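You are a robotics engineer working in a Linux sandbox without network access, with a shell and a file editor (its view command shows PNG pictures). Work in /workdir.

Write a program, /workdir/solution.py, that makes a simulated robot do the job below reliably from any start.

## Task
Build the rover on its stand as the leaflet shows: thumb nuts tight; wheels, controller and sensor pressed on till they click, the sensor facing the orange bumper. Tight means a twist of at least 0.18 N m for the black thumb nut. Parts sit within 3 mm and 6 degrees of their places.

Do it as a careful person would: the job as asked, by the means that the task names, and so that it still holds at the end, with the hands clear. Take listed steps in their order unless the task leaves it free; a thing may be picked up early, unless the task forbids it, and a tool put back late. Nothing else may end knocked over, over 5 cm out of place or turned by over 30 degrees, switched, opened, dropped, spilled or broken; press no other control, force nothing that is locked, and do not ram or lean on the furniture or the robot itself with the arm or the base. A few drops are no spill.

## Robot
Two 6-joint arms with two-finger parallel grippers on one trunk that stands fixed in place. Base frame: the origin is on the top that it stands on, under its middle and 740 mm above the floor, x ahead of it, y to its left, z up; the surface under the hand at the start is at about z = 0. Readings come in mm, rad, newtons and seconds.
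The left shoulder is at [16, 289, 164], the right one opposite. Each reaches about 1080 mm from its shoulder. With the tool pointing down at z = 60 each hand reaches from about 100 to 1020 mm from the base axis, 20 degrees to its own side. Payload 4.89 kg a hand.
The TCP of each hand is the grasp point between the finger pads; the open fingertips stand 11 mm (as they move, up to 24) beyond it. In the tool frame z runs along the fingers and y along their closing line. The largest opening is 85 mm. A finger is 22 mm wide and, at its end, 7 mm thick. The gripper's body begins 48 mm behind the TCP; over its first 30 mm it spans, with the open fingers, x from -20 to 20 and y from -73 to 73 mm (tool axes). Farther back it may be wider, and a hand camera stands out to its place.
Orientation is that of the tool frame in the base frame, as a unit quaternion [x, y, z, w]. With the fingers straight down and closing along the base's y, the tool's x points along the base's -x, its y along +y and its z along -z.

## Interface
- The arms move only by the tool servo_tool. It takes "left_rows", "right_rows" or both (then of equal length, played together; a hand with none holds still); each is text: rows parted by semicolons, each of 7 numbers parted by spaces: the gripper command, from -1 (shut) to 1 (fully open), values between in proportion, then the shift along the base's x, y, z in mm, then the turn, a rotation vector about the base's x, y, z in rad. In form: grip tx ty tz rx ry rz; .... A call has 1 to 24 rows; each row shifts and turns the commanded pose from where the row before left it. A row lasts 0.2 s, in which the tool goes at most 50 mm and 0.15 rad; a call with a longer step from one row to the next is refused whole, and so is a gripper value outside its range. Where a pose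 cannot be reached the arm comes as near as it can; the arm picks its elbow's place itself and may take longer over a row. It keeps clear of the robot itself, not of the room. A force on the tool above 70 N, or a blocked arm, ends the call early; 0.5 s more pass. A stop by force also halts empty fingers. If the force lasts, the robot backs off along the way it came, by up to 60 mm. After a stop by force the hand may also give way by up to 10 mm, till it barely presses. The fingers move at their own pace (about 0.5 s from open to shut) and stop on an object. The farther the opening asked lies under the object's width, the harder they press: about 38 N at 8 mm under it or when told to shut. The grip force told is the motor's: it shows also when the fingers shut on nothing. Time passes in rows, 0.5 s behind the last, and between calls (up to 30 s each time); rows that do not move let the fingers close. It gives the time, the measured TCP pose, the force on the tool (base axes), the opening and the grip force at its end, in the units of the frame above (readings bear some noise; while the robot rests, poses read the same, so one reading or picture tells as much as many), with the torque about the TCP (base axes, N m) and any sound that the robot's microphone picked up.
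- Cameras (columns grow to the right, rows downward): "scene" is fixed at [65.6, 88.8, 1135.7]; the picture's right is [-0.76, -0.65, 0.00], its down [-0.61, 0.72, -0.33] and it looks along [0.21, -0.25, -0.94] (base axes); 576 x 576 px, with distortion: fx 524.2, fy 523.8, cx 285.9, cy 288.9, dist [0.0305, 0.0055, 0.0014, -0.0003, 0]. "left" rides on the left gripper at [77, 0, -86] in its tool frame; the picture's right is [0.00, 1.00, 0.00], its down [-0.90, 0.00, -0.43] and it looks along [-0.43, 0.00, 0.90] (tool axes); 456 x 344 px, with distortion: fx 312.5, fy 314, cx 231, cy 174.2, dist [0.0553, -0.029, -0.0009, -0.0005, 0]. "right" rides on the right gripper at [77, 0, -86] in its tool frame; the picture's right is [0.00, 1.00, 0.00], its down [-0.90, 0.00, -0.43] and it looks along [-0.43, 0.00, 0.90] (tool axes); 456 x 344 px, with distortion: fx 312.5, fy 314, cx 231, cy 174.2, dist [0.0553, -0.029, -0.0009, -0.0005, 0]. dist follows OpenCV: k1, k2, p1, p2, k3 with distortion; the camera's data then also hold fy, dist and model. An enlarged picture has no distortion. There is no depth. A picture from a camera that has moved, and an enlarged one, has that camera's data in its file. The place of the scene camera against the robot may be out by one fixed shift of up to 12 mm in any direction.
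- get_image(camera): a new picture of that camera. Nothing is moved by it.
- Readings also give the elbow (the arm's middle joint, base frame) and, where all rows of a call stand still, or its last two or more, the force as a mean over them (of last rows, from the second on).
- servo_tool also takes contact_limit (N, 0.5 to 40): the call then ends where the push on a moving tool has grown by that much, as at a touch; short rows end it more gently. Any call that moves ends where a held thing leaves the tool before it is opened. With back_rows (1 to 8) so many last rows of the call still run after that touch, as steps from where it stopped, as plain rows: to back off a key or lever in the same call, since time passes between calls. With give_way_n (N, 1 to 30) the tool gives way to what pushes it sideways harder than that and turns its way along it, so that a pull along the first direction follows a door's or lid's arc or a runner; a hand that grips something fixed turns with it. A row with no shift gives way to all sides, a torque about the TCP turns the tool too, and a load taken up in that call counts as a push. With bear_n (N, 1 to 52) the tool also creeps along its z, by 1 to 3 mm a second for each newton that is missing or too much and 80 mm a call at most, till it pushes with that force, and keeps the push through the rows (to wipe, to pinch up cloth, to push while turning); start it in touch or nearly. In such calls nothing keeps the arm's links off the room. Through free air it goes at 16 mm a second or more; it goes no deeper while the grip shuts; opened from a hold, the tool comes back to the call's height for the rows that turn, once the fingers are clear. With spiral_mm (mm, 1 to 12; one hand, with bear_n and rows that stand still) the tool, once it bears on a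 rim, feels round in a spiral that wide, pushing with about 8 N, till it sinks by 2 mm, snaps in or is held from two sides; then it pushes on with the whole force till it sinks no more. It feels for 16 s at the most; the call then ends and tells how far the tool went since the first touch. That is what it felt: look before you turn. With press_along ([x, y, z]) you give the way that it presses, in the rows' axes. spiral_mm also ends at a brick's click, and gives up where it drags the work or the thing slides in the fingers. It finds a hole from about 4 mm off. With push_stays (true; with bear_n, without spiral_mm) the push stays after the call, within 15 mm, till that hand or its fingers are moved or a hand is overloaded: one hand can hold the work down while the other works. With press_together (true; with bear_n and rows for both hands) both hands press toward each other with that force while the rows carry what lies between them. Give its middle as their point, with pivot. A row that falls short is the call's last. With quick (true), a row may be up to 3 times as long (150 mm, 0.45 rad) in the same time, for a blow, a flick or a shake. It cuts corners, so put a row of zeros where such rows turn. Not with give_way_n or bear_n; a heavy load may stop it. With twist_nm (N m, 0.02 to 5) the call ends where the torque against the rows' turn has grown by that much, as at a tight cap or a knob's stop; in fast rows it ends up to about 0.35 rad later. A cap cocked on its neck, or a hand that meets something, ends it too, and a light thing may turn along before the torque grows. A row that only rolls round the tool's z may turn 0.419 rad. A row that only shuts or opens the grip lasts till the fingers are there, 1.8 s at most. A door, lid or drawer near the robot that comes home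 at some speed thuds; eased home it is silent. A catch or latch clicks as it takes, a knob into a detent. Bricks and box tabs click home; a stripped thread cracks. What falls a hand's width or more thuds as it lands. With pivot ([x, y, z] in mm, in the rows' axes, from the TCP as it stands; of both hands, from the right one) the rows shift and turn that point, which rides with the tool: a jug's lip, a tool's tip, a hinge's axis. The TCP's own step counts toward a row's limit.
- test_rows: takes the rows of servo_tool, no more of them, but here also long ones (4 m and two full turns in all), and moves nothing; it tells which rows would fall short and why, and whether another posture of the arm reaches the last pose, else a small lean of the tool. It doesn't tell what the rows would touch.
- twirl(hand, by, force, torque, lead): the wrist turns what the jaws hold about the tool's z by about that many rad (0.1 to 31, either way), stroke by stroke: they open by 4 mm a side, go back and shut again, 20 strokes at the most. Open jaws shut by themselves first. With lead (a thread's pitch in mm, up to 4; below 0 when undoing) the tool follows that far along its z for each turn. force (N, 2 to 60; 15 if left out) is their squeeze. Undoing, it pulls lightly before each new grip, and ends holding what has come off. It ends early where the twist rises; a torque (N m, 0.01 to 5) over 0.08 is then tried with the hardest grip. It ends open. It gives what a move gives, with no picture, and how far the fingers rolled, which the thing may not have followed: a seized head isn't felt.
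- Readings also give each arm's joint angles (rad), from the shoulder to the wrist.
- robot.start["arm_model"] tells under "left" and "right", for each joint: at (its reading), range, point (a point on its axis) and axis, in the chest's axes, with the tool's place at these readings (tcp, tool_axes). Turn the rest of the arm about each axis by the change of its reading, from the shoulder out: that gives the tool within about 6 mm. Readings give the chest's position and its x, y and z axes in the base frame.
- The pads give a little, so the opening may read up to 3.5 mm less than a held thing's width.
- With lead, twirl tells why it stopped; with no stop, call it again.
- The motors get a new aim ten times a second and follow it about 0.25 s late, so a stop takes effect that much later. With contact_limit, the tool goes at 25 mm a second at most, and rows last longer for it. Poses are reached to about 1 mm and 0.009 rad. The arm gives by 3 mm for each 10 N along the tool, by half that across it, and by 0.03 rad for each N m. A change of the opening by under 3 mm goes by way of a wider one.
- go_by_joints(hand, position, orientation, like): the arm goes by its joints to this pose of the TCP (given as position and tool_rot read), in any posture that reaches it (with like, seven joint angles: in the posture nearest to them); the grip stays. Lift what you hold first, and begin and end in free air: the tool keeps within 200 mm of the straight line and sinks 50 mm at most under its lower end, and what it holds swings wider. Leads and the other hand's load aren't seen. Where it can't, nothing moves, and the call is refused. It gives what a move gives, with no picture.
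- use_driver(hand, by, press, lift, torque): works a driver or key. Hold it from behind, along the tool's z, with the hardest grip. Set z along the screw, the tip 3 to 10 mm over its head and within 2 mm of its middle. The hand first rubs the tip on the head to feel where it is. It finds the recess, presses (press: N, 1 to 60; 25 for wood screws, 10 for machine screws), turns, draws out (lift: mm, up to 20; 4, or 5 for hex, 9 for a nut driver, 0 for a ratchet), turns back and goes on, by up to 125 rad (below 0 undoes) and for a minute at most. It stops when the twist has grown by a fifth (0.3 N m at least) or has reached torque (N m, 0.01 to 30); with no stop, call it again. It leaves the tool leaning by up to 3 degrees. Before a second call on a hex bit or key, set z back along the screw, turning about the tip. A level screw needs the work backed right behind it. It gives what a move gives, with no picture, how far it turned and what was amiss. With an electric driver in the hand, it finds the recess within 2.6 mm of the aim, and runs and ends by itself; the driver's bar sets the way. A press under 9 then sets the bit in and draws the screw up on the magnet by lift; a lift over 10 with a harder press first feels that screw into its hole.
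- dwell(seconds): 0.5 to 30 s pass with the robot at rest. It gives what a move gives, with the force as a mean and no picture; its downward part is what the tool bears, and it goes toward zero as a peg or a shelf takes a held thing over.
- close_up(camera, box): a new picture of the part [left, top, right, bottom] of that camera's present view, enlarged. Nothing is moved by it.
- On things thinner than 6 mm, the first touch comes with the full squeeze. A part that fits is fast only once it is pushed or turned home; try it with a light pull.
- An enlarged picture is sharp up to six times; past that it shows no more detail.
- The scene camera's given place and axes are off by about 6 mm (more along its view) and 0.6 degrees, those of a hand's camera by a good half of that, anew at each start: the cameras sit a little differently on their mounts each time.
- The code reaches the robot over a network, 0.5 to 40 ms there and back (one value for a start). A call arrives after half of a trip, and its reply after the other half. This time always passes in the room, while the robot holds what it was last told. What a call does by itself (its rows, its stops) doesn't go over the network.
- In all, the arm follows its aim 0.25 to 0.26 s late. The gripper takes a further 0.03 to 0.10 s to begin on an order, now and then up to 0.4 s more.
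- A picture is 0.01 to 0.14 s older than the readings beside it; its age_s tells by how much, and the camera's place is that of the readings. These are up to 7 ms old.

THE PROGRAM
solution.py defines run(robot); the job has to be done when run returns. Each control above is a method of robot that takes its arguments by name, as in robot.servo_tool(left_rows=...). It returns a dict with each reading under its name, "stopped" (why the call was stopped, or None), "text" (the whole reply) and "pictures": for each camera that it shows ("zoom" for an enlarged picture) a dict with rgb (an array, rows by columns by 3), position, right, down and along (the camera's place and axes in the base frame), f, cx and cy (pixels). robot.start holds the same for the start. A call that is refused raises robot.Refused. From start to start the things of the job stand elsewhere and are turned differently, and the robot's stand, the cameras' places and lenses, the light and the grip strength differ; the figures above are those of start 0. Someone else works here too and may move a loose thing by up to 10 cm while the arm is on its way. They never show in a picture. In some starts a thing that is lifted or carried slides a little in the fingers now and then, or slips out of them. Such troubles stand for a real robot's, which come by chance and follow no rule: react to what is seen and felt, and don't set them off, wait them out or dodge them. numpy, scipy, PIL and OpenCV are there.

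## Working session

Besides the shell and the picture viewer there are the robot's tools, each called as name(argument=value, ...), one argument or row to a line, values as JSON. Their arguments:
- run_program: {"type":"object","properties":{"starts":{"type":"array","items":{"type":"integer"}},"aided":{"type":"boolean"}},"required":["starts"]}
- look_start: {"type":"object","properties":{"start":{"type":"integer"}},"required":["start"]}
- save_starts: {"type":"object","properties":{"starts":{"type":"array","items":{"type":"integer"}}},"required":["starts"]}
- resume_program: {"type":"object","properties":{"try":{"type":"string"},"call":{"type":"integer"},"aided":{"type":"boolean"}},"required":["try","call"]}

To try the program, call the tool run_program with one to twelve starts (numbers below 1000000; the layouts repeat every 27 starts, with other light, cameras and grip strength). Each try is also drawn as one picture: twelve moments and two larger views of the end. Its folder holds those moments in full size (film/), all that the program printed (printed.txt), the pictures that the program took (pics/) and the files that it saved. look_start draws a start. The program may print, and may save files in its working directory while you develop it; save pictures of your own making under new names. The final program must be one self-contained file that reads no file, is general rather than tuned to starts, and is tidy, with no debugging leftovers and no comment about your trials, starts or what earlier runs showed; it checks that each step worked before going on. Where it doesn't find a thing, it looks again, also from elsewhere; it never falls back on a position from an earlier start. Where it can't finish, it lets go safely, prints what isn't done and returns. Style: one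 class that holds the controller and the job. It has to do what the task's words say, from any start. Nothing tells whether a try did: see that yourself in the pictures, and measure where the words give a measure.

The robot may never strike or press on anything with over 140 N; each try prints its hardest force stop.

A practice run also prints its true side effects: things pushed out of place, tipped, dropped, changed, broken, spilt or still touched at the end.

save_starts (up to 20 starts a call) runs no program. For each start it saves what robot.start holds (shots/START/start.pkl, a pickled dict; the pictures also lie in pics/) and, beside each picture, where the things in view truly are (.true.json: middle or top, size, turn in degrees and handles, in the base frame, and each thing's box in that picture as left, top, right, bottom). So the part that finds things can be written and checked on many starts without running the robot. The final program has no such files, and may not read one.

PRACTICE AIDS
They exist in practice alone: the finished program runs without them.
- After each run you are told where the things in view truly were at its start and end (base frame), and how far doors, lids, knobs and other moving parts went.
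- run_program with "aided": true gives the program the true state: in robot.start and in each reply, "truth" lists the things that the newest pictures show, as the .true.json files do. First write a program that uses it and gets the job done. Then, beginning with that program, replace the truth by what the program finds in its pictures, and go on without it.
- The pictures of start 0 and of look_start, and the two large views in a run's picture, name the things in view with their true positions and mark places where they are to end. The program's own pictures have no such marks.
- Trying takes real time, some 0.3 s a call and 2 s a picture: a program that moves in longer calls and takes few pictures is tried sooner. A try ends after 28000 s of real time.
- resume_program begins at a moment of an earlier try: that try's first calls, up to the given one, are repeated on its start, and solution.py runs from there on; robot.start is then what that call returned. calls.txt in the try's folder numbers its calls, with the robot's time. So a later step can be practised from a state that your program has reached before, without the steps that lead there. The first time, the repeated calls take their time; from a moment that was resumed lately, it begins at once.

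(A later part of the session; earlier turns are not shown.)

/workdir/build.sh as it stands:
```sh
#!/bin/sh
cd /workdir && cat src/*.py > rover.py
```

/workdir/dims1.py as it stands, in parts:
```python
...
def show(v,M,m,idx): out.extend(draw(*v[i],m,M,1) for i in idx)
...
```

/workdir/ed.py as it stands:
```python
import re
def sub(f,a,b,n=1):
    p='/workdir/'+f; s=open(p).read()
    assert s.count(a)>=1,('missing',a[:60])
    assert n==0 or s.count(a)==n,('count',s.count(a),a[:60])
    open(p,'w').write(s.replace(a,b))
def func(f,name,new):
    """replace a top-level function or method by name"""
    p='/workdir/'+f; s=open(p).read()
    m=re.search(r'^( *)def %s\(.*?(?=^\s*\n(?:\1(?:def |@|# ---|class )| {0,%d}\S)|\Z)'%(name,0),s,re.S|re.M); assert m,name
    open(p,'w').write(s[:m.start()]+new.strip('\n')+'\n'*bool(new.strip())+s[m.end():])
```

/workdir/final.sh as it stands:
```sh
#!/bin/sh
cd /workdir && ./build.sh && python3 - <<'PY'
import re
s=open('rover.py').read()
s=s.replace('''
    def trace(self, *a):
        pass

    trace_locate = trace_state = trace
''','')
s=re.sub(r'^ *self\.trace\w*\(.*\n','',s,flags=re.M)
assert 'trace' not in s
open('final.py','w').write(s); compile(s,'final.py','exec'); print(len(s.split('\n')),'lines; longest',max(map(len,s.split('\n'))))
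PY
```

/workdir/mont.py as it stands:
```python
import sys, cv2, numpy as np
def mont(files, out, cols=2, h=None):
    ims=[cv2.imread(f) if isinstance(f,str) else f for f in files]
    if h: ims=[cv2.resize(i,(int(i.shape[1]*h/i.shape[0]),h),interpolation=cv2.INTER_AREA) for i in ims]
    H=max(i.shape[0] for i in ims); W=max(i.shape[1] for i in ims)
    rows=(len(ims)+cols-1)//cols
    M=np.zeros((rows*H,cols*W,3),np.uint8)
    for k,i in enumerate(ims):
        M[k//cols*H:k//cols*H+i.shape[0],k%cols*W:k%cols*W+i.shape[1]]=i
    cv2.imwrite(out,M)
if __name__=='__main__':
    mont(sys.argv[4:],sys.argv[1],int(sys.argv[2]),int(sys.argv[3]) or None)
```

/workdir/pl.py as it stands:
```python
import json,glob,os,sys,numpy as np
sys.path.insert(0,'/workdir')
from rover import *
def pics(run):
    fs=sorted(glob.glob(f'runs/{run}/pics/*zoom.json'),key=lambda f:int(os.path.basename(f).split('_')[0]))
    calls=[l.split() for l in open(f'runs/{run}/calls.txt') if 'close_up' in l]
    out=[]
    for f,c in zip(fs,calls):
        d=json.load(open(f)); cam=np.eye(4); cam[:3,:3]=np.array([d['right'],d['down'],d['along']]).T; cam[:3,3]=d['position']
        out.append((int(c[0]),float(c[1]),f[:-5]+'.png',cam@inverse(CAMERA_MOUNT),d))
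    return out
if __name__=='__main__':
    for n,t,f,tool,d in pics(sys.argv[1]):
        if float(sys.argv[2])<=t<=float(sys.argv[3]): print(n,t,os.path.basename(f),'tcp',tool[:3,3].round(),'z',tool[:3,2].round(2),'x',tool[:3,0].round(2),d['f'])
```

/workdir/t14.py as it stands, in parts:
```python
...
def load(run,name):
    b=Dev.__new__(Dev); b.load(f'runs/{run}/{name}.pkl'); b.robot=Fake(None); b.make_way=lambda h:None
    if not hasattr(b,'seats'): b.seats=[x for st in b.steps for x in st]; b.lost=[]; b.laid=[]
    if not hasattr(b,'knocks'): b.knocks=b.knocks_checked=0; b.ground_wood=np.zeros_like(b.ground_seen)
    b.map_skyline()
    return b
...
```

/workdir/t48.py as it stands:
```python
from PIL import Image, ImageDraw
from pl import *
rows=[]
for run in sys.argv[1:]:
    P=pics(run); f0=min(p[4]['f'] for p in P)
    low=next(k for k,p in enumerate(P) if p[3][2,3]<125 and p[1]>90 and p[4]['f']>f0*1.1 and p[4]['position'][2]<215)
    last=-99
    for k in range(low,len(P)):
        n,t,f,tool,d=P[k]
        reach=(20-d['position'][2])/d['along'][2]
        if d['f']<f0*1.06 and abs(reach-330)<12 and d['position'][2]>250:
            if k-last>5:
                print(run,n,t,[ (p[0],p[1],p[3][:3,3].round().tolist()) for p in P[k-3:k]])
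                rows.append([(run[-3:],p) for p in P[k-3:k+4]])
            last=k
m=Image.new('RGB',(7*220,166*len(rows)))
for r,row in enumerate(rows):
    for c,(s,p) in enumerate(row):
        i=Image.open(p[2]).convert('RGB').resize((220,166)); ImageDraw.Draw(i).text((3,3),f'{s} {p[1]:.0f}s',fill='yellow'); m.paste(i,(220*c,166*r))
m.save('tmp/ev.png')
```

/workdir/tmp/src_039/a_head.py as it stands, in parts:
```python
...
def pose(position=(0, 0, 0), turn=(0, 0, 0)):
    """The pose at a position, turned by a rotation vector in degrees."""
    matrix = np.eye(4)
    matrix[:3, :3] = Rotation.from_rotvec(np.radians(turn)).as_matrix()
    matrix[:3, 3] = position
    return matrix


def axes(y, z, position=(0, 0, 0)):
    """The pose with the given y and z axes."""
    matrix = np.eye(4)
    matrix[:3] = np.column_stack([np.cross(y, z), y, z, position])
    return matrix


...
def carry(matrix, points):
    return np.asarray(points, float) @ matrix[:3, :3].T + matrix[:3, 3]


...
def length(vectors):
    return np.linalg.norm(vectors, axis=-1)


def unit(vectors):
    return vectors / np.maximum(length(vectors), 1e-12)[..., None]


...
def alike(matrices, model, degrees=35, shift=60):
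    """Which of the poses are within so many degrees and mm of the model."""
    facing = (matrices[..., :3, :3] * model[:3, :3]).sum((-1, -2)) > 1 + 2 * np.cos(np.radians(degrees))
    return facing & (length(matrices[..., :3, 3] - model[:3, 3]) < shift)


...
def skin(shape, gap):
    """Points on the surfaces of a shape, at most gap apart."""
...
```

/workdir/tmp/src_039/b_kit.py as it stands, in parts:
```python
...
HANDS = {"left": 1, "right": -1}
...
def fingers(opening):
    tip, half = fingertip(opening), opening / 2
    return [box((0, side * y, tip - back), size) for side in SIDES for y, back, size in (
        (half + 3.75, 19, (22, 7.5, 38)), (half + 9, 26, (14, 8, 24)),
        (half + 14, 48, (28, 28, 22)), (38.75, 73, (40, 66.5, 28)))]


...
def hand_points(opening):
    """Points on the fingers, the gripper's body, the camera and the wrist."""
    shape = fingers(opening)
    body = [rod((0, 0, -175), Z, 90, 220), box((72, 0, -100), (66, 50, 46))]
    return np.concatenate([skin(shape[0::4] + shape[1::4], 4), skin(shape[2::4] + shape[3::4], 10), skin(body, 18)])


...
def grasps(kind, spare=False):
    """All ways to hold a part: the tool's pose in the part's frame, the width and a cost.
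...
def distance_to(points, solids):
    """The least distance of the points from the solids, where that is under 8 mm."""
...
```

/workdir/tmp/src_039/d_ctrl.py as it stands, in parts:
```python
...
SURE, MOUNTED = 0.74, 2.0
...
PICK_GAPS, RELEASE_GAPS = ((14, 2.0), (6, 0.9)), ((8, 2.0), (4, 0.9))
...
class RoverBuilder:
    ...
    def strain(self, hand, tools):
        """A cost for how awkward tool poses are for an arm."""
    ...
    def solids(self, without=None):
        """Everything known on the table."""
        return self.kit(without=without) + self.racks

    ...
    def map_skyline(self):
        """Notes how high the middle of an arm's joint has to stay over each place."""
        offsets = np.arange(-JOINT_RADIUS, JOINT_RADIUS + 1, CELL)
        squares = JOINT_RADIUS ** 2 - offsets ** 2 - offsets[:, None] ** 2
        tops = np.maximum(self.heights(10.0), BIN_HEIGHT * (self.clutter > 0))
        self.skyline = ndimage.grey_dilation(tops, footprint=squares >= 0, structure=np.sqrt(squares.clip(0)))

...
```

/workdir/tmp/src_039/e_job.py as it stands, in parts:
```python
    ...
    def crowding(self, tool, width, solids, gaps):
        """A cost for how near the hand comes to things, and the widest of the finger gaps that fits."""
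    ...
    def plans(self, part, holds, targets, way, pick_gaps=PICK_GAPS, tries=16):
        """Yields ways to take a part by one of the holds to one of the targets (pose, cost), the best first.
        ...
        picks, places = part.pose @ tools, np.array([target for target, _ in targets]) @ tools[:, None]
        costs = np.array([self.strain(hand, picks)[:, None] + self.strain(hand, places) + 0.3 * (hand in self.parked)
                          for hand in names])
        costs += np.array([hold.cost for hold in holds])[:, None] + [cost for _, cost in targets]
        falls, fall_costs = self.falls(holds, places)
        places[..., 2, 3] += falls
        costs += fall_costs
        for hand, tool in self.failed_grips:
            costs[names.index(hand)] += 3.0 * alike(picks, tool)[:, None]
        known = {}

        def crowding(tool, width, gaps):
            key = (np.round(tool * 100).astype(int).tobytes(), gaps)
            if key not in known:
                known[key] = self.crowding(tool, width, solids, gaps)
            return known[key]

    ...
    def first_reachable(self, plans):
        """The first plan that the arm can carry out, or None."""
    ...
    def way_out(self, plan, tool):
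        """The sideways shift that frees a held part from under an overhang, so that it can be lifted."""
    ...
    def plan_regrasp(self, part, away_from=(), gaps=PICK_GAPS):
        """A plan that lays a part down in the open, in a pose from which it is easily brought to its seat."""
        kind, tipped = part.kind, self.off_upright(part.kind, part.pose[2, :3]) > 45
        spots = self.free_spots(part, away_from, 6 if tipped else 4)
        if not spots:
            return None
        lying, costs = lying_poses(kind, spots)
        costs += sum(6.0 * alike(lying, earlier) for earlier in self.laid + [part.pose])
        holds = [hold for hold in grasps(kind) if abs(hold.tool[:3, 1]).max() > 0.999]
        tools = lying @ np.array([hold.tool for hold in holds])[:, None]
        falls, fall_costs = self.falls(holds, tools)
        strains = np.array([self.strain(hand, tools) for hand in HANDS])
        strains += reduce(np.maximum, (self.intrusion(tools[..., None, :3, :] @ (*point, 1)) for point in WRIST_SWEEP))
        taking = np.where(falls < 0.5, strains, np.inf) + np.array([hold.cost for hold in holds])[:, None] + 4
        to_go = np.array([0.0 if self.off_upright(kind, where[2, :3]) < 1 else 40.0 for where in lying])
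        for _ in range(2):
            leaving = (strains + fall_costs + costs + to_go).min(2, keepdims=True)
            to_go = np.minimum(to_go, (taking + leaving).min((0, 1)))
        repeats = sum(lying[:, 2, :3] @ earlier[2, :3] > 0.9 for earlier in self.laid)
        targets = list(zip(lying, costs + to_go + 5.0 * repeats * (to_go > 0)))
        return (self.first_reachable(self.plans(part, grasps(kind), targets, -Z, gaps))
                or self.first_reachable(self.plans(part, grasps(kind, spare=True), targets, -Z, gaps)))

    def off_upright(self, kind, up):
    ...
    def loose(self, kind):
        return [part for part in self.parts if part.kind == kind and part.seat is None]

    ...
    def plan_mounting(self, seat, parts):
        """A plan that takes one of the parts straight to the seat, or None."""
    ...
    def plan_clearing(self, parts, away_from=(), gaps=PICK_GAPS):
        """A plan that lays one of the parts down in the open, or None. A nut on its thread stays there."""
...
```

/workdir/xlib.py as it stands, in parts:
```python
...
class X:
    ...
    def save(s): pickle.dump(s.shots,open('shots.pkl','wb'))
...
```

```bash
cd /workdir; python3 pl.py 041_start345 380 760 | awk '{print}' | cut -c1-130 | head -90; grep -n "def search" -B75 -A40 src/d_ctrl.py
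```

```text
411 381.5 451_zoom.png tcp [ 188. -104.  105.] z [ 0.  0. -1.] x [-0.86 -0.5  -0.  ] 888.2
415 385.1 456_zoom.png tcp [188. -94. 105.] z [ 0. -0. -1.] x [-0.87  0.5  -0.  ] 888.2
419 390.4 460_zoom.png tcp [ 197. -108.  105.] z [-0.    0.01 -1.  ] x [-0.   -1.   -0.01] 856.3
425 409.7 467_zoom.png tcp [154. -17. 118.] z [ 0.25  0.02 -0.97] x [0.97 0.06 0.25] 1567.1
428 413.6 470_zoom.png tcp [176. -16.  36.] z [ 0.25  0.02 -0.97] x [0.97 0.06 0.25] 1058.4
431 415.3 473_zoom.png tcp [176. -17.  37.] z [ 0.26  0.01 -0.97] x [0.96 0.06 0.26] 1058.4
440 427.6 483_zoom.png tcp [216. -11. 122.] z [-0.22 -0.12 -0.97] x [-0.84 -0.49  0.25] 1133.4
441 427.6 484_zoom.png tcp [216. -11. 122.] z [-0.22 -0.12 -0.97] x [-0.84 -0.49  0.25] 319.0
444 429.6 487_zoom.png tcp [216. -11. 115.] z [-0.23 -0.13 -0.96] x [-0.83 -0.49  0.26] 1058.4
447 431.3 490_zoom.png tcp [216. -12. 115.] z [-0.23 -0.13 -0.96] x [-0.83 -0.49  0.26] 1058.4
453 438.8 496_zoom.png tcp [233.  -2. 147.] z [-0.23 -0.12 -0.97] x [-0.83 -0.49  0.26] 1456.1
459 444.0 502_zoom.png tcp [197.  70. 103.] z [ 0.3  -0.4  -0.86] x [-0.52  0.69 -0.5 ] 1310.1
462 447.9 505_zoom.png tcp [221.  37.  29.] z [ 0.3  -0.4  -0.86] x [-0.52  0.69 -0.5 ] 1058.4
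465 449.6 508_zoom.png tcp [221.  36.  30.] z [ 0.3  -0.4  -0.87] x [-0.52  0.7  -0.5 ] 1058.4
474 463.0 518_zoom.png tcp [388. -59. 110.] z [ 0.01 -0.87 -0.5 ] x [-0.   -0.5   0.87] 1089.9
475 463.4 519_zoom.png tcp [388. -59. 110.] z [ 0.01 -0.87 -0.5 ] x [-0.   -0.5   0.87] 319.0
478 465.4 522_zoom.png tcp [387. -60. 103.] z [ 0.01 -0.86 -0.51] x [-0.   -0.51  0.86] 1058.4
481 467.1 525_zoom.png tcp [388. -62. 104.] z [ 0.   -0.86 -0.51] x [ 0.01 -0.51  0.86] 1058.4
484 468.9 528_zoom.png tcp [387. -61. 104.] z [ 0.   -0.86 -0.51] x [ 0.01 -0.51  0.86] 1058.4
490 476.4 535_zoom.png tcp [388.  -1. 105.] z [-0.   -0.87 -0.5 ] x [ 0.   -0.5   0.87] 1263.9
496 491.0 541_zoom.png tcp [ 185. -111.  110.] z [-0.01 -0.   -1.  ] x [ 0.65  0.76 -0.01] 1220.8
500 498.1 545_zoom.png tcp [ 138. -133.  232.] z [ 0. -0. -1.] x [-0.87 -0.5  -0.  ] 319.0
501 498.2 546_zoom.png tcp [ 138. -133.  232.] z [ 0. -0. -1.] x [-0.87 -0.5  -0.  ] 1441.0
502 498.3 547_zoom.png tcp [ 138. -133.  232.] z [ 0. -0. -1.] x [-0.87 -0.5  -0.  ] 1771.9
506 501.8 552_zoom.png tcp [ 187. -103.  104.] z [ 0.01  0.   -1.  ] x [-0.87 -0.5  -0.01] 888.2
510 505.4 556_zoom.png tcp [188. -92. 105.] z [ 0. -0. -1.] x [-0.87  0.5  -0.  ] 888.2
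514 510.6 560_zoom.png tcp [ 196. -108.  105.] z [ 0.    0.01 -1.  ] x [ 0.   -1.   -0.01] 856.3
520 530.8 567_zoom.png tcp [ 186. -111.  112.] z [ 0.   -0.01 -1.  ] x [-0.66 -0.75  0.  ] 1285.6
528 538.5 575_zoom.png tcp [ 164. -156.  232.] z [ 0. -0. -1.] x [-0.5  -0.86  0.  ] 319.0
529 538.6 576_zoom.png tcp [ 164. -156.  232.] z [-0. -0. -1.] x [-0.5  -0.86  0.  ] 1427.2
530 538.7 577_zoom.png tcp [ 164. -156.  232.] z [-0. -0. -1.] x [-0.5  -0.86  0.  ] 1342.6
531 538.8 578_zoom.png tcp [ 164. -156.  232.] z [-0. -0. -1.] x [-0.5  -0.86  0.  ] 1476.6
532 538.8 579_zoom.png tcp [ 164. -156.  232.] z [-0. -0. -1.] x [-0.5  -0.86  0.  ] 1530.9
533 538.9 580_zoom.png tcp [ 164. -156.  232.] z [-0. -0. -1.] x [-0.5  -0.86  0.  ] 1606.5
537 542.3 584_zoom.png tcp [ 194. -105.  105.] z [-0.  0. -1.] x [-0.49 -0.87  0.  ] 888.2
541 545.9 588_zoom.png tcp [189. -97. 105.] z [-0. -0. -1.] x [-1.   -0.01  0.  ] 856.3
545 551.1 592_zoom.png tcp [ 217. -127.   99.] z [-0.13  0.23 -0.97] x [ 0.48 -0.83 -0.26] 916.3
551 571.6 599_zoom.png tcp [ 183. -110.  109.] z [-0.  0. -1.] x [-0.66 -0.75 -0.  ] 1285.6
559 579.5 607_zoom.png tcp [ 138. -132.  231.] z [-0. -0. -1.] x [-0.87 -0.5   0.  ] 319.0
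560 579.5 608_zoom.png tcp [ 138. -132.  231.] z [-0. -0. -1.] x [-0.87 -0.5   0.  ] 1427.2
561 579.7 609_zoom.png tcp [ 138. -132.  231.] z [-0. -0. -1.] x [-0.87 -0.5   0.  ] 1795.0
565 583.1 613_zoom.png tcp [ 189. -105.  105.] z [ 0.  0. -1.] x [-0.87 -0.5  -0.  ] 888.2
569 586.7 617_zoom.png tcp [188. -94. 105.] z [-0. -0. -1.] x [-0.87  0.5  -0.  ] 888.2
573 591.9 621_zoom.png tcp [ 198. -110.  105.] z [-0.  0. -1.] x [-0. -1. -0.] 856.3
579 608.8 628_zoom.png tcp [ 186. -114.  109.] z [-0.  0. -1.] x [0.66 0.76 0.  ] 1220.8
583 615.9 632_zoom.png tcp [ 139. -135.  232.] z [ 0. -0. -1.] x [-0.87 -0.5  -0.  ] 319.0
584 616.0 633_zoom.png tcp [ 139. -135.  232.] z [ 0. -0. -1.] x [-0.87 -0.5  -0.  ] 1441.0
588 619.4 637_zoom.png tcp [ 189. -106.  105.] z [-0. -0. -1.] x [-0.86 -0.5   0.  ] 888.2
592 623.0 641_zoom.png tcp [189. -95. 105.] z [-0.01 -0.   -1.  ] x [-0.87  0.5   0.  ] 888.2
596 628.2 645_zoom.png tcp [ 198. -110.  105.] z [-0. -0. -1.] x [-0. -1.  0.] 856.3
602 647.4 652_zoom.png tcp [ 184. -112.  110.] z [-0. -0. -1.] x [-0.65 -0.76  0.  ] 1285.6
610 655.0 660_zoom.png tcp [ 164. -156.  231.] z [-0.  0. -1.] x [-0.5  -0.87 -0.  ] 319.0
611 655.1 661_zoom.png tcp [ 164. -156.  231.] z [-0.  0. -1.] x [-0.5  -0.87 -0.  ] 1427.2
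612 655.2 662_zoom.png tcp [ 164. -156.  231.] z [-0.  0. -1.] x [-0.5  -0.87 -0.  ] 1342.6
613 655.3 663_zoom.png tcp [ 164. -156.  231.] z [-0.  0. -1.] x [-0.5  -0.87 -0.  ] 1549.5
614 655.4 664_zoom.png tcp [ 164. -156.  231.] z [-0.  0. -1.] x [-0.5  -0.87 -0.  ] 1476.6
615 655.5 665_zoom.png tcp [ 164. -156.  231.] z [-0.  0. -1.] x [-0.5  -0.87 -0.  ] 1529.6
619 658.9 669_zoom.png tcp [ 194. -106.  105.] z [-0. -0. -1.] x [-0.5  -0.87  0.  ] 888.2
623 662.5 673_zoom.png tcp [188. -97. 105.] z [-0.  0. -1.] x [-1. -0.  0.] 856.3
627 667.7 677_zoom.png tcp [ 217. -128.   99.] z [-0.13  0.22 -0.97] x [ 0.48 -0.84 -0.26] 916.3
633 687.7 684_zoom.png tcp [ 187. -112.  110.] z [ 0.01  0.   -1.  ] x [-0.66 -0.75 -0.  ] 1285.6
641 695.6 692_zoom.png tcp [ 138. -133.  232.] z [-0. -0. -1.] x [-0.86 -0.5   0.  ] 319.0
642 695.7 693_zoom.png tcp [ 138. -133.  232.] z [-0. -0. -1.] x [-0.86 -0.5   0.  ] 1427.2
643 695.9 694_zoom.png tcp [ 138. -133.  232.] z [-0. -0. -1.] x [-0.86 -0.5   0.  ] 1795.0
647 699.2 698_zoom.png tcp [ 189. -102.  105.] z [-0.  0. -1.] x [-0.87 -0.5   0.  ] 888.2
651 702.9 702_zoom.png tcp [188. -94. 104.] z [-0.  0. -1.] x [-0.87  0.5   0.  ] 888.2
655 708.1 706_zoom.png tcp [ 197. -109.  105.] z [-0.  0. -1.] x [-0.01 -1.   -0.  ] 856.3
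661 725.3 713_zoom.png tcp [ 186. -113.  109.] z [ 0.01  0.   -1.  ] x [0.65 0.76 0.  ] 1220.8
665 732.4 717_zoom.png tcp [ 138. -135.  231.] z [-0.01  0.   -1.  ] x [-0.86 -0.5   0.  ] 319.0
666 732.4 718_zoom.png tcp [ 138. -135.  231.] z [-0.01  0.   -1.  ] x [-0.86 -0.5   0.  ] 1441.0
667 732.6 719_zoom.png tcp [ 139. -135.  231.] z [-0.01  0.   -1.  ] x [-0.87 -0.5   0.  ] 1793.3
671 736.0 723_zoom.png tcp [ 189. -104.  106.] z [-0.01  0.   -1.  ] x [-0.87 -0.5   0.  ] 888.2
675 739.6 727_zoom.png tcp [189. -94. 104.] z [-0.  0. -1.] x [-0.87  0.5   0.01] 888.2
679 744.8 731_zoom.png tcp [ 197. -110.  105.] z [-0.01 -0.   -1.  ] x [-0. -1.  0.] 856.3
462-            near_mat = ndimage.maximum_filter(self.ground_free, 21)[cells(point)] or floor > 0
463-            in_reach = point[0] > -110 and (abs(point[:2]) < WORK_AREA).all() and way[0, 2] < 0
464-            if (near_mat and in_reach and self.clutter[cells(point)] < 45
465-                    and min(length((point - base)[:2]) for base in [0 * Z, *self.bases.values()]) > 75):
466-                yield point, floor
467-
468-    def weigh(self, hand, kind, point, floor):
469-        """Rates a suspect by one enlarged picture; gives the rating and where its middle seems to be."""
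470-        view = self.picture(hand, point + length(SKINS[kind]).max() * np.array(ALL_AXES), 25)
471-        if view is None:
472-            return 0.0, point
473-        fit = max((self.identify(self.among_things(view), kind, project(view, point), STABLE_UPS[kind], level)
474-                   for level in ([floor, RACK_HEIGHT] if kind == "wheel" else [floor])), key=quality)
475-        newly_there = floor > 0 or self.ground_free[cells(point)]
476-        return quality(fit) + 0.25 * newly_there, fit.pose[:3, 3] if quality(fit) > 0.45 else point
477-
478-    def look_round(self, point, reach):
479-        """Yields the hand each time that its camera looks at a point from another side."""
480-        sides = [(hand, yaw, pitch, aimed(point, reach, yaw, pitch))
481-                 for hand in HANDS for yaw in range(0, 360, 30) for pitch in (-15, 0, 25, 50)]
482-        costs = np.array([self.strain(hand, tool) + 4 * self.intrusion(carry(tool, hand_points(OPEN)))
483-                          + 0.01 * length(turn_between(self.aim[hand], tool)) + 2 * (hand in self.parked)
484-                          + self.in_shadow(tool, point) - 0.02 * abs(pitch) for hand, _, pitch, tool in sides])
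485-        looks = np.array([(tool @ CAMERA_MOUNT)[:3, 2] for *_, tool in sides])
486-        for _ in range(10):
487-            best = costs.argmin()
488-            if costs[best] > 40:
489-                return
490-            hand, tool = sides[best][0], sides[best][3]
491-            costs += 6 * (looks @ looks[best] > np.cos(np.radians(24)))
492-            costs[best] = np.inf
493-            if self.visit(hand, tool):
494-                costs += [0 if other == hand else 3 for other, *_ in sides]
495-                yield hand
496-
497-    def in_shadow(self, tool, point):
498-        """A cost for known things that hide a point from the camera."""
499-        eye = carry(tool, CAMERA_MOUNT[:3, 3])
500-        sight = point + 8 * np.array(ALL_AXES) - eye
501-        return 8 * (depths(self.bulk(), eye, unit(sight)).min(0) < length(sight) - 12).mean()
502-
503-    def examine(self, kind, point):
504-        """Looks closely at a point from three sides for a part in any pose."""
505-        views, size = [], length(SKINS[kind]).max()
506-        for hand in self.look_round(point, 190 + size):
507-            self.rest()
508-            view = self.picture(hand, point + size * np.array(ALL_AXES), 26)
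509-            views += [self.among_things(view)] if view else []
510-            if len(views) == 3:
511-                break
512-        fit = self.best_supported(views, kind, locate(views, kind, point)) if len(views) > 1 else None
513-        if fit:
514-            self.trace_locate(views, kind, fit)
515-            self.add_part(kind, fit._replace(pose=levelled(kind, fit.pose)))
516-
517-    def best_supported(self, views, kind, fits):
518-        """The likeliest of the fits in which the part could really lie, or None."""
519-        if not self.supported(kind, fits[0].pose):
520-            fits = fits + lookalikes(views, kind, fits[0])
521-        fits = sorted((fit for fit in fits if self.supported(kind, fit.pose)), key=lambda fit: -fit.support)
522-        if not fits:
523-            return None
524-        fit = likeliest(views, kind, fits[0])
525-        return fit if self.supported(kind, fit.pose) else fits[0]
526-
527-    def supported(self, kind, where):
528-        """Whether a part in this pose would rest on the mat, in a rack or on something known, and not in it."""
529-        points = carry(where, skin(SHAPES[kind], 2))
530-        lowest = points[:, 2].min()
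531-        cores = [solid._replace(frame=shifted(solid.frame, -Z), half=np.maximum(solid.half - 2, 0.6))
532-                 for solid in self.bulk(MOUNTED) if not solid.round and np.median(solid.half) > 10]
533-        if lowest < -2.5 or distance_to(points, cores) < 0:
534-            return False
535-        return lowest < (12 if kind == "wheel" else 2.5) or distance_to(points, self.solids()) < 2.5
536-
537:    def search(self, kind, near=None):
538-        """Looks for one more part of a kind, round a point first and then everywhere; tells whether one is found."""
539-        def stations():
540-            if near is not None:
541-                yield from islice(self.look_round(near * (1, 1, 0) + 20 * Z, 330), 3)
542-            for hand in sorted(HANDS, key=lambda name: name in self.parked):
543-                yield from (hand for tool in self.lookouts(hand) if self.visit(hand, tool))
544-            yield from islice(self.look_round(self.chassis[:3, 3], 300), 6)
545-
546-        def fresh(point):
547-            return all(length((point - other)[:2]) > 18 for other in tried)
548-
549-        def found_among(rated):
550-            for _, point in sorted(rated, key=lambda each: -each[0]):
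551-                if fresh(point):
552-                    tried.append(point)
553-                    self.examine(kind, point)
554-                    if self.missing(kind, SURE) < unsure:
555-                        return True
556-            return False
557-
558-        tried, doubtful, missing, unsure = [], [], self.missing(kind), self.missing(kind, SURE)
559-        for hand in stations():
560-            leads = [lead for lead in self.suspects(self.picture(hand), kind) if fresh(lead[0])]
561-            if near is not None:
562-                leads.sort(key=lambda lead: length((lead[0] - near)[:2]))
563-            leads.sort(key=lambda lead: self.clutter[cells(lead[0])] > 0)
564-            rated = [self.weigh(hand, kind, *lead) for lead in leads[:5]]
565-            doubtful += rated
566-            if found_among([each for each in rated if each[0] > 0.75]):
567-                return True
568-        doubtful = sorted((each for each in doubtful if fresh(each[1])), key=lambda each: -each[0])
569-        return found_among(doubtful[:8]) or self.missing(kind) < missing
570-
571-    def find_lost(self):
572-        """Looks for the parts that have fallen or were moved."""
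573-        lost, self.lost = self.lost, []
574-        for kind, near in lost:
575-            if self.missing(kind):
576-                self.search(kind, near)
577-
```

```bash
cd /workdir && python3 mont.py tmp/m.png 4 280 runs/041_start345/pics/{541,545,552,556,560,567,592,599}_zoom.png; python3 pl.py 041_start345 330 381 | cut -c1-100
```

```text
366 335.2 404_zoom.png tcp [151.  88. 208.] z [ 0.13 -0.22 -0.97] x [-0.48  0.84 -0.26] 319.0
367 335.3 405_zoom.png tcp [151.  88. 208.] z [ 0.13 -0.22 -0.97] x [-0.48  0.84 -0.26] 1429.4
368 335.4 406_zoom.png tcp [151.  88. 208.] z [ 0.13 -0.22 -0.97] x [-0.48  0.84 -0.26] 1457.4
369 335.5 407_zoom.png tcp [151.  88. 208.] z [ 0.13 -0.22 -0.97] x [-0.48  0.84 -0.26] 1619.6
370 335.6 408_zoom.png tcp [151.  88. 208.] z [ 0.13 -0.22 -0.97] x [-0.48  0.84 -0.26] 1831.9
371 335.7 409_zoom.png tcp [151.  88. 208.] z [ 0.13 -0.22 -0.97] x [-0.48  0.84 -0.26] 1833.6
375 339.3 413_zoom.png tcp [223.  35. 108.] z [ 0.  0. -1.] x [-0.5   0.86  0.  ] 888.2
379 342.9 418_zoom.png tcp [217.  25. 108.] z [-0. -0. -1.] x [-1. -0.  0.] 856.3
383 348.1 422_zoom.png tcp [233.  35. 108.] z [-0. -0. -1.] x [ 0.5   0.87 -0.  ] 888.2
388 363.7 428_zoom.png tcp [154. -85. 121.] z [-0. -0. -1.] x [-0.97  0.25  0.  ] 1385.2
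391 367.6 431_zoom.png tcp [152. -86.  36.] z [-0. -0. -1.] x [-0.97  0.25  0.  ] 1058.4
394 369.3 434_zoom.png tcp [153. -86.  37.] z [ 0. -0. -1.] x [-0.97  0.25 -0.  ] 1058.4
403 377.8 443_zoom.png tcp [123. -92. 232.] z [-0. -0. -1.] x [-0.87 -0.5   0.  ] 319.0
404 377.9 444_zoom.png tcp [123. -92. 232.] z [-0. -0. -1.] x [-0.87 -0.5   0.  ] 1334.6
405 377.9 445_zoom.png tcp [123. -92. 232.] z [-0. -0. -1.] x [-0.87 -0.5   0.  ] 1431.7
406 378.1 446_zoom.png tcp [123. -92. 232.] z [-0. -0. -1.] x [-0.87 -0.5   0.  ] 1590.8
407 378.1 447_zoom.png tcp [123. -92. 232.] z [-0. -0. -1.] x [-0.87 -0.5   0.  ] 1775.4
```

View /workdir/tmp/m.png

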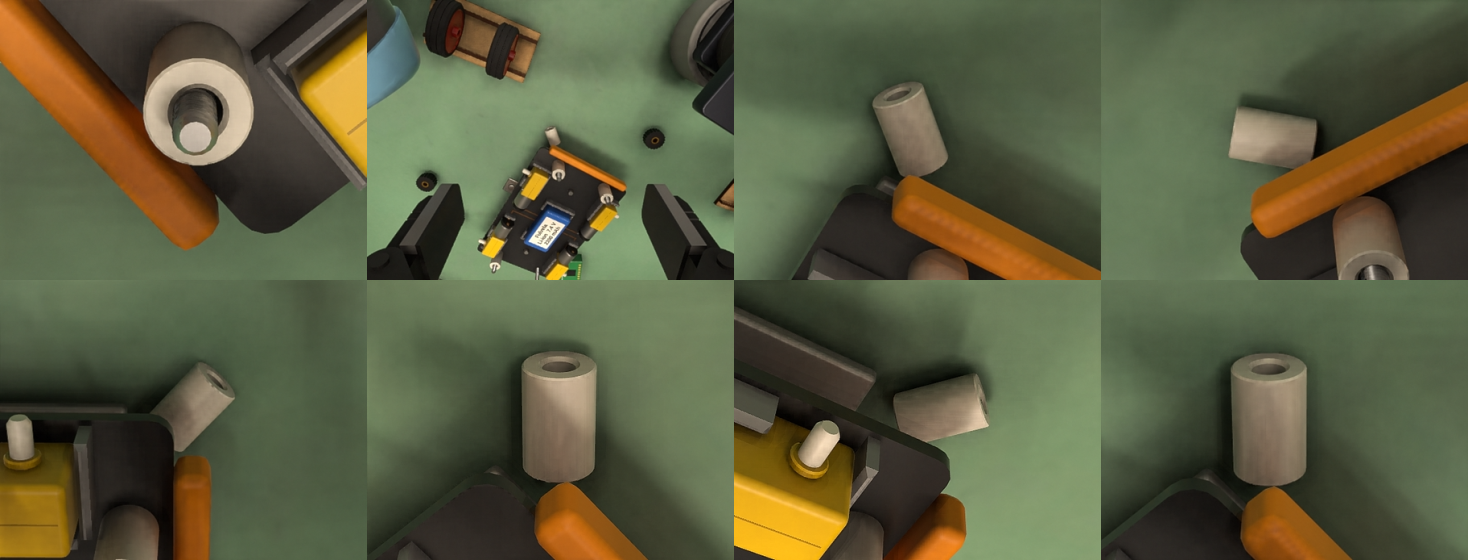

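```bash
cd /workdir && grep -n "failed_grips" src/*.py; grep -n "def alike" -A8 src/*.py; grep -n "def forget" -A8 src/*.py; grep -n "def strain" -A28 src/*.py; grep -n "def intrusion" -A16 src/*.py; sed -n 520,528p runs/041_start345/calls.txt; python3 pl.py 041_start345 480 1500 | awk '$NF>1150 && $NF<1330' | cut -c1-110; ls runs/*start{21,48,75,102}/survey.pkl 2>/dev/null
```

```text
src/d_ctrl.py:93:        self.failed_grips = []
src/e_job.py:40:        for hand, tool in self.failed_grips:
src/e_job.py:263:            self.failed_grips.append((hand, planned @ plan.hold))
src/e_job.py:267:            self.failed_grips.append((hand, planned @ plan.hold))
src/e_job.py:283:            self.failed_grips.append((hand, tool))
src/e_job.py:433:            self.failed_grips.append((hand, plan.part.pose @ plan.hold))
src/a_head.py:91:def alike(matrices, model, degrees=35, shift=60):
src/a_head.py-92-    """Which of the poses are within so many degrees and mm of the model."""
src/a_head.py-93-    facing = (matrices[..., :3, :3] * model[:3, :3]).sum((-1, -2)) > 1 + 2 * np.cos(np.radians(degrees))
src/a_head.py-94-    return facing & (length(matrices[..., :3, 3] - model[:3, 3]) < shift)
src/a_head.py-95-
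src/a_head.py-96-
src/a_head.py-97-def wrap(degrees):
src/a_head.py-98-    return (degrees + 180) % 360 - 180
src/a_head.py-99-
src/d_ctrl.py:602:    def forget(self, part):
src/d_ctrl.py-603-        self.parts = [other for other in self.parts if other is not part]
src/d_ctrl.py-604-
src/d_ctrl.py-605-    def map_ground(self, view):
src/d_ctrl.py-606-        """Notes where the bare mat or the kit's wood shows."""
src/d_ctrl.py-607-        pixels, tone = project(view, GROUND), tones(cv2.blur(view.rgb, (3, 3)))
src/d_ctrl.py-608-        shown = sample(cover(view, view.blockers), pixels) < 0.01
src/d_ctrl.py-609-        mat, wood = (shown & (sample(likeness(tone, paint), pixels) > 0.6) for paint in ("mat", "wood"))
src/d_ctrl.py-610-        self.ground_seen |= shown
src/d_ctrl.py:218:    def strain(self, hand, tools):
src/d_ctrl.py-219-        """A cost for how awkward tool poses are for an arm."""
src/d_ctrl.py-220-        roll, room, dip = self.roll(hand, tools), self.headroom(hand, tools), self.arm_dip(hand, tools)
src/d_ctrl.py-221-        lean = np.degrees(np.arccos(np.clip(-tools[..., 2, 2], -1, 1)))
src/d_ctrl.py-222-        crossing = np.maximum(0, -HANDS[hand] * tools[..., 1, 3] - 130) / 40
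src/d_ctrl.py-223-        cramp = np.maximum(0, 15 - room) / 5 + np.maximum(0, -room) / 3 + np.maximum(0, dip + 20) / 5
src/d_ctrl.py-224-        cost = 0.04 * lean + (roll / 200) ** 2 + cramp + crossing
src/d_ctrl.py-225-        wrist = tools[..., :3, 3] - WRIST_LENGTH * tools[..., :3, 2]
src/d_ctrl.py-226-        outside = (np.maximum(abs(wrist), abs(tools[..., :3, 3]))[..., :2] > HAND_LIMITS).any(-1)
src/d_ctrl.py-227-        outside |= (wrist[..., 0] > SHELF_AHEAD) & (wrist[..., 2] > SHELF_HEIGHT)
src/d_ctrl.py-228-        return np.where((abs(roll) > 165) | (room < -35) | (dip > 0) | (lean > 62) | outside, np.inf, cost)
src/d_ctrl.py-229-
src/d_ctrl.py-230-    def intrusion(self, points):
src/d_ctrl.py-231-        """A cost for how deep points reach into the space over large things that are not part of the kit.
src/d_ctrl.py-232-
src/d_ctrl.py-233-        It is steep for points that are low enough to meet a bin or the sloping leaflet.
src/d_ctrl.py-234-        """
src/d_ctrl.py-235-        depth = self.clutter[cells(points)]
src/d_ctrl.py-236-        low = (points[..., 2] < np.clip(2 * depth, BIN_HEIGHT, CLUTTER_HEIGHT)) & (points[..., 0] > BINS_AHEAD)
src/d_ctrl.py-237-        return (depth.max(-1, initial=0, where=points[..., 2] < CLUTTER_HEIGHT) / 8
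src/d_ctrl.py-238-                + (depth + 12).max(-1, initial=0, where=low))
src/d_ctrl.py-239-
src/d_ctrl.py-240-    def route(self, hand, start, end, load=None, direct=True):
src/d_ctrl.py-241-        """Poses that lead from start to end, over the parts and round the clutter.
src/d_ctrl.py-242-
src/d_ctrl.py-243-        load holds points, in the tool's frame, of what the hand carries. A load goes slowly and
src/d_ctrl.py-244-        low. Unless it is direct, the route keeps to bare mat where it can.
src/d_ctrl.py-245-        """
src/d_ctrl.py-246-        empty = load is None
src/d_ctrl.py:230:    def intrusion(self, points):
src/d_ctrl.py-231-        """A cost for how deep points reach into the space over large things that are not part of the kit.
src/d_ctrl.py-232-
src/d_ctrl.py-233-        It is steep for points that are low enough to meet a bin or the sloping leaflet.
src/d_ctrl.py-234-        """
src/d_ctrl.py-235-        depth = self.clutter[cells(points)]
src/d_ctrl.py-236-        low = (points[..., 2] < np.clip(2 * depth, BIN_HEIGHT, CLUTTER_HEIGHT)) & (points[..., 0] > BINS_AHEAD)
src/d_ctrl.py-237-        return (depth.max(-1, initial=0, where=points[..., 2] < CLUTTER_HEIGHT) / 8
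src/d_ctrl.py-238-                + (depth + 12).max(-1, initial=0, where=low))
src/d_ctrl.py-239-
src/d_ctrl.py-240-    def route(self, hand, start, end, load=None, direct=True):
src/d_ctrl.py-241-        """Poses that lead from start to end, over the parts and round the clutter.
src/d_ctrl.py-242-
src/d_ctrl.py-243-        load holds points, in the tool's frame, of what the hand carries. A load goes slowly and
src/d_ctrl.py-244-        low. Unless it is direct, the route keeps to bare mat where it can.
src/d_ctrl.py-245-        """
src/d_ctrl.py-246-        empty = load is None
520 530.8 s close_up
521 532.2 s servo_tool
522 533.3 s servo_tool
523 534.0 s servo_tool
524 535.3 s servo_tool
525 536.6 s servo_tool
526 537.0 s test_rows
527 538.5 s servo_tool
528 538.5 s close_up
496 491.0 541_zoom.png tcp [ 185. -111.  110.] z [-0.01 -0.   -1.  ] x [ 0.65  0.76 -0.01] 1220.8
520 530.8 567_zoom.png tcp [ 186. -111.  112.] z [ 0.   -0.01 -1.  ] x [-0.66 -0.75  0.  ] 1285.6
551 571.6 599_zoom.png tcp [ 183. -110.  109.] z [-0.  0. -1.] x [-0.66 -0.75 -0.  ] 1285.6
579 608.8 628_zoom.png tcp [ 186. -114.  109.] z [-0.  0. -1.] x [0.66 0.76 0.  ] 1220.8
602 647.4 652_zoom.png tcp [ 184. -112.  110.] z [-0. -0. -1.] x [-0.65 -0.76  0.  ] 1285.6
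633 687.7 684_zoom.png tcp [ 187. -112.  110.] z [ 0.01  0.   -1.  ] x [-0.66 -0.75 -0.  ] 1285.6
661 725.3 713_zoom.png tcp [ 186. -113.  109.] z [ 0.01  0.   -1.  ] x [0.65 0.76 0.  ] 1220.8
685 764.8 738_zoom.png tcp [ 187. -113.  111.] z [-0.  0. -1.] x [-0.66 -0.75 -0.  ] 1285.6
716 805.8 770_zoom.png tcp [ 187. -113.  110.] z [-0.  0. -1.] x [-0.66 -0.75  0.  ] 1285.6
744 844.5 799_zoom.png tcp [ 186. -114.  110.] z [-0.  0. -1.] x [0.65 0.76 0.  ] 1220.8
768 885.4 823_zoom.png tcp [ 186. -111.  111.] z [ 0.  0. -1.] x [-0.65 -0.76 -0.  ] 1285.6
799 927.7 855_zoom.png tcp [ 187. -113.  111.] z [ 0.  0. -1.] x [-0.66 -0.75 -0.  ] 1285.6
827 967.1 884_zoom.png tcp [ 186. -113.  109.] z [-0.  0. -1.] x [ 0.66  0.75 -0.  ] 1220.8
851 1007.7 909_zoom.png tcp [ 187. -111.  110.] z [ 0.    0.01 -1.  ] x [-0.66 -0.75 -0.01] 1285.6
881 1050.0 940_zoom.png tcp [ 186. -112.  109.] z [-0.01  0.   -1.  ] x [-0.66 -0.76  0.  ] 1285.6
909 1089.1 968_zoom.png tcp [ 186. -113.  110.] z [-0.01 -0.   -1.  ] x [ 0.66  0.76 -0.01] 1220.8
933 1130.0 993_zoom.png tcp [ 186. -111.  111.] z [ 0. -0. -1.] x [-0.66 -0.75 -0.  ] 1285.6
962 1172.4 1023_zoom.png tcp [ 187. -112.  110.] z [ 0.    0.01 -1.  ] x [-0.65 -0.76 -0.01] 1285.6
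990 1211.3 1051_zoom.png tcp [ 186. -112.  110.] z [-0.  0. -1.] x [ 0.66  0.76 -0.  ] 1220.8
1014 1251.2 1076_zoom.png tcp [ 186. -112.  109.] z [-0. -0. -1.] x [-0.65 -0.76  0.01] 1285.6
1045 1293.2 1107_zoom.png tcp [ 187. -112.  111.] z [-0.01 -0.   -1.  ] x [-0.65 -0.76  0.01] 1285.6
1073 1332.5 1136_zoom.png tcp [ 186. -112.  109.] z [-0.01 -0.   -1.  ] x [ 0.65  0.76 -0.01] 1220.8
1097 1372.7 1161_zoom.png tcp [ 186. -113.  108.] z [ 0.    0.01 -1.  ] x [-0.66 -0.76 -0.  ] 1285.6
1128 1416.0 1192_zoom.png tcp [ 186. -112.  110.] z [-0.    0.01 -1.  ] x [-0.66 -0.75 -0.  ] 1285.6
```

```bash
cd /workdir && cat > tmp/p7.py <<'E'
from ed import *
J='src/e_job.py'
sub(J,'''        return (self.first_reachable(self.plans(part, grasps(kind), targets, -Z, gaps))
                or self.first_reachable(self.plans(part, grasps(kind, spare=True), targets, -Z, gaps)))
''','''        plan = self.first_reachable(self.plans(part, grasps(kind), targets, -Z, gaps))
        if plan and not any(alike(part.pose @ plan.hold, tool) for _, tool in self.failed_grips):
            return plan
        return self.first_reachable(self.plans(part, grasps(kind, spare=True), targets, -Z, gaps)) or plan
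''')
sub(J,'''+= 3.0 * alike(picks, tool)[:, None]''','''+= (3.0 * alike(picks, tool) + 3.0 * alike(picks, tool, 8, 5))[:, None]''')
E
PYTHONPATH=. python3 tmp/p7.py && ./build.sh && cat > t62.py <<'E'
from t14 import *
b=load('037_start32','fail')
sp=b.loose('spacer')
for p,s in zip(sp[1:],b.seats[6:8]): p.seat,p.quality,s.part=s,MOUNTED,p
p=sp[0]; ax=unit(np.array([.66,.755,0]))
b.parts=[q for q in b.parts if q.seat is not None or q is p or length(q.pose[:2,3]-(196,-101))>130]
ws=sorted(b.loose('wheel'),key=lambda w:w.pose[1,3])[:2]
for w,c in zip(ws,((136,-259,34),(128,-200,34))): w.pose=w.pose.copy(); w.pose[:3,3]=c
for dx,dy in ((0,0),(-1,-1)):
  b.failed_grips=[]; b.laid=[]
  p.pose=axes(np.cross(ax,Z),ax,(196+dx-.5,-101+dy-1,7.4)); b.map_skyline(); solids=b.solids(without=p)
  for k in range(5):
    pl=b.plan_mounting(b.seats[8],[p]) or b.plan_clearing([p])
    if not pl: print('none'); break
    tool=p.pose@pl.hold; pts=carry(tool,hand_points(pl.opening)); fine=carry(tool,skin(fingers(pl.opening),1.5))
    print('   tcp',tool[:3,3].round(),'z',tool[:3,2],'x',tool[:3,0],'swept',[round(float(distance_to(pts-s*tool[:3,2],solids)),1) for s in (0,15,30,45)],'fine',[round(float(distance_to(fine-s*tool[:3,2],solids)),1) for s in (0,15,30,45)],'out',b.way_out(pl,tool))
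    b.failed_grips.append((pl.hand,tool))
E
time python3 t62.py
```

```text
none
none
real	0m10.699s
user	0m10.536s
sys	0m0.360s
```

```bash
cd /workdir && cat > t63.py <<'E'
exec(open('t62.py').read().split('for dx,dy')[0])
print(show(b.chassis),[ (q.kind,q.pose[:3,3].round().tolist()) for q in b.parts if q.seat is None])
for c in ((196,-101),(195,-103),(194,-104),(193,-105)):
  p.pose=axes(np.cross(ax,Z),ax,(*c,7.4)); b.map_skyline(); solids=b.solids(without=p)
  for spare in (False,True):
    res=[]
    for h in grasps('spacer',spare=spare):
      tool=p.pose@h.tool
      if -tool[2,2]<0.45: continue
      cr,op=b.crowding(tool,h.width,solids,PICK_GAPS)
      if cr<np.inf:
        pts=carry(tool,hand_points(op))
        res.append((round(float(cr+h.cost),1),[round(float(b.strain(n,tool)),1) for n in HANDS],op,tool[:3,3].round(),tool[:3,2].round(2),tool[:3,0].round(2),[round(float(distance_to(pts-s*tool[:3,2],solids)),1) for s in (0,5,15,30,45)]))
    res.sort(key=lambda r:r[0]+min(r[1])); print(c,spare,len(res))
    for r in res[:6]: print('  ',*r)
E
python3 t63.py
```

```text
[300.33 -51.59  43.84  -0.     0.    -0.02] [('controller', [270.0, 382.0, 8.0]), ('wheel', [173.0, 299.0, 34.0]), ('wheel', [181.0, 240.0, 34.0]), ('nut', [359.0, 163.0, 9.0]), ('nut', [387.0, 59.0, 9.0]), ('nut', [200.0, 105.0, 9.0]), ('sensor', [406.0, 365.0, 14.0]), ('spacer', [393.0, 271.0, 11.0]), ('wheel', [128.0, -200.0, 34.0]), ('nut', [285.0, -241.0, 9.0]), ('deck', [400.0, -425.0, 2.0]), ('wheel', [136.0, -259.0, 34.0])]
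(196, -101) False 0
(196, -101) True 0
(195, -103) False 0
(195, -103) True 0
(194, -104) False 1
   4.0 [inf, inf] 21 [ 186. -114.   30.] [ 0.33  0.38 -0.87] [0.57 0.65 0.5 ] [1.9, 1.4, 1.8, 1.7, 8.0]
(194, -104) True 1
   4.4 [inf, inf] 21 [ 186. -114.   30.] [ 0.33  0.38 -0.87] [0.57 0.65 0.5 ] [1.9, 1.4, 1.8, 1.7, 8.0]
(193, -105) False 1
   2.9 [inf, inf] 29 [ 185. -115.   30.] [ 0.33  0.38 -0.87] [0.57 0.65 0.5 ] [2.4, 2.4, 2.5, 3.2, 8.0]
(193, -105) True 1
   3.3 [inf, inf] 29 [ 185. -115.   30.] [ 0.33  0.38 -0.87] [0.57 0.65 0.5 ] [2.4, 2.4, 2.5, 3.2, 8.0]
```

```bash
cd /workdir && rm -rf src && cp -r tmp/src_039 src && ./final.sh && md5sum final.py solution.py runs/041_start349/solution.py && sed -i 's/if k-last>5:/if k-last>5 and not (run.endswith("345") and t>400):/' t48.py && python3 t48.py 041_start338 041_start340 041_start342 041_start345 | cut -c1-150; python3 - <<'E'
from PIL import Image, ImageDraw
import glob
runs=sorted(glob.glob('/workdir/runs/041_*'))
m=Image.new('RGB',(4*330,2*330))
for k,r in enumerate(runs):
    i=Image.open(sorted(glob.glob(r+'/film/*.png'))[-1]).convert('RGB'); W,H=i.size
    i=i.crop((int(W*.2),int(H*.22),int(W*.8),int(H*.82))).resize((330,330)); ImageDraw.Draw(i).text((3,3),r[-3:],fill='yellow'); m.paste(i,(k%4*330,k//4*330))
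m.save('/workdir/tmp/ends.png')
E
head -22 solution.py; grep -n "^class \|print(" solution.py
```

```text
2068 lines; longest 120
f955f14666ef2157d6540fd5ff13ce33  final.py
f955f14666ef2157d6540fd5ff13ce33  solution.py
f955f14666ef2157d6540fd5ff13ce33  runs/041_start349/solution.py
041_start338 547 514.7 [(532, 496.0, [212.0, 16.0, 109.0]), (536, 502.9, [208.0, 19.0, 106.0]), (543, 509.1, [207.0, 19.0, 177.0])]
041_start338 573 549.7 [(558, 524.9, [246.0, 167.0, 82.0]), (562, 528.3, [204.0, 173.0, 105.0]), (569, 546.5, [268.0, 147.0, 115.0])]
041_start338 735 1060.2 [(719, 917.3, [391.0, 16.0, 109.0]), (725, 1045.0, [391.0, 15.0, 175.0]), (731, 1056.6, [115.0, -196.0, 106.0])]
041_start338 916 1366.0 [(901, 1352.3, [245.0, -315.0, 41.0]), (904, 1354.0, [247.0, -312.0, 42.0]), (907, 1355.7, [246.0, -312.0, 41.0])]
041_start340 287 276.9 [(272, 261.2, [221.0, 101.0, 143.0]), (277, 265.9, [174.0, 161.0, 116.0]), (280, 270.0, [175.0, 161.0, 32.0])]
041_start342 376 330.1 [(362, 314.6, [327.0, 0.0, 88.0]), (365, 316.4, [328.0, 1.0, 88.0]), (372, 324.8, [328.0, -0.0, 143.0])]
041_start345 200 171.5 [(187, 159.3, [233.0, 79.0, 114.0]), (190, 163.2, [235.0, 79.0, 29.0]), (193, 164.9, [234.0, 78.0, 30.0])]
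041_start345 366 335.2 [(351, 321.1, [294.0, 141.0, 37.0]), (354, 322.8, [294.0, 140.0, 37.0]), (357, 324.5, [294.0, 140.0, 37.0])]
041_start345 403 377.8 [(388, 363.7, [154.0, -85.0, 121.0]), (391, 367.6, [152.0, -86.0, 36.0]), (394, 369.3, [153.0, -86.0, 37.0])]
"""Builds the rover kit on its stand with two arms and their hand cameras.

Lengths are in mm. A pose is a 4 x 4 matrix. Every part is modelled as a few boxes and rods;
the same model serves to find the part in pictures and to keep the hands clear of it.
"""
import re
from collections import namedtuple
from functools import lru_cache, reduce
from itertools import islice, product
from types import SimpleNamespace

import cv2
import numpy as np
from scipy import ndimage, sparse
from scipy.optimize import least_squares
from scipy.sparse.csgraph import dijkstra
from scipy.spatial import ConvexHull
from scipy.spatial.transform import Rotation

Solid = namedtuple("Solid", "round frame half bevel paint")
View = namedtuple("View", "hand rgb camera f cx cy tool blockers")
Fit = namedtuple("Fit", "pose agreement shown support", defaults=(0.0, 0.0, 0.0))
858:class RoverBuilder:
1681:        print(f"A {part.kind} is not where it should be; looking for it.")
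1996:            print("The work has taken too long or met too many obstacles.")
2001:                print("The chassis is no longer seen on its stand.")
2043:            print("The chassis could not be found and measured.")
2054:            print(f"The work was stopped by {error!r}.")
2061:            print(f"The hands could not be taken clear: {refusal}")
2063:        print(f"Not done: {', '.join(undone)}." if undone else "The rover is built.")
```

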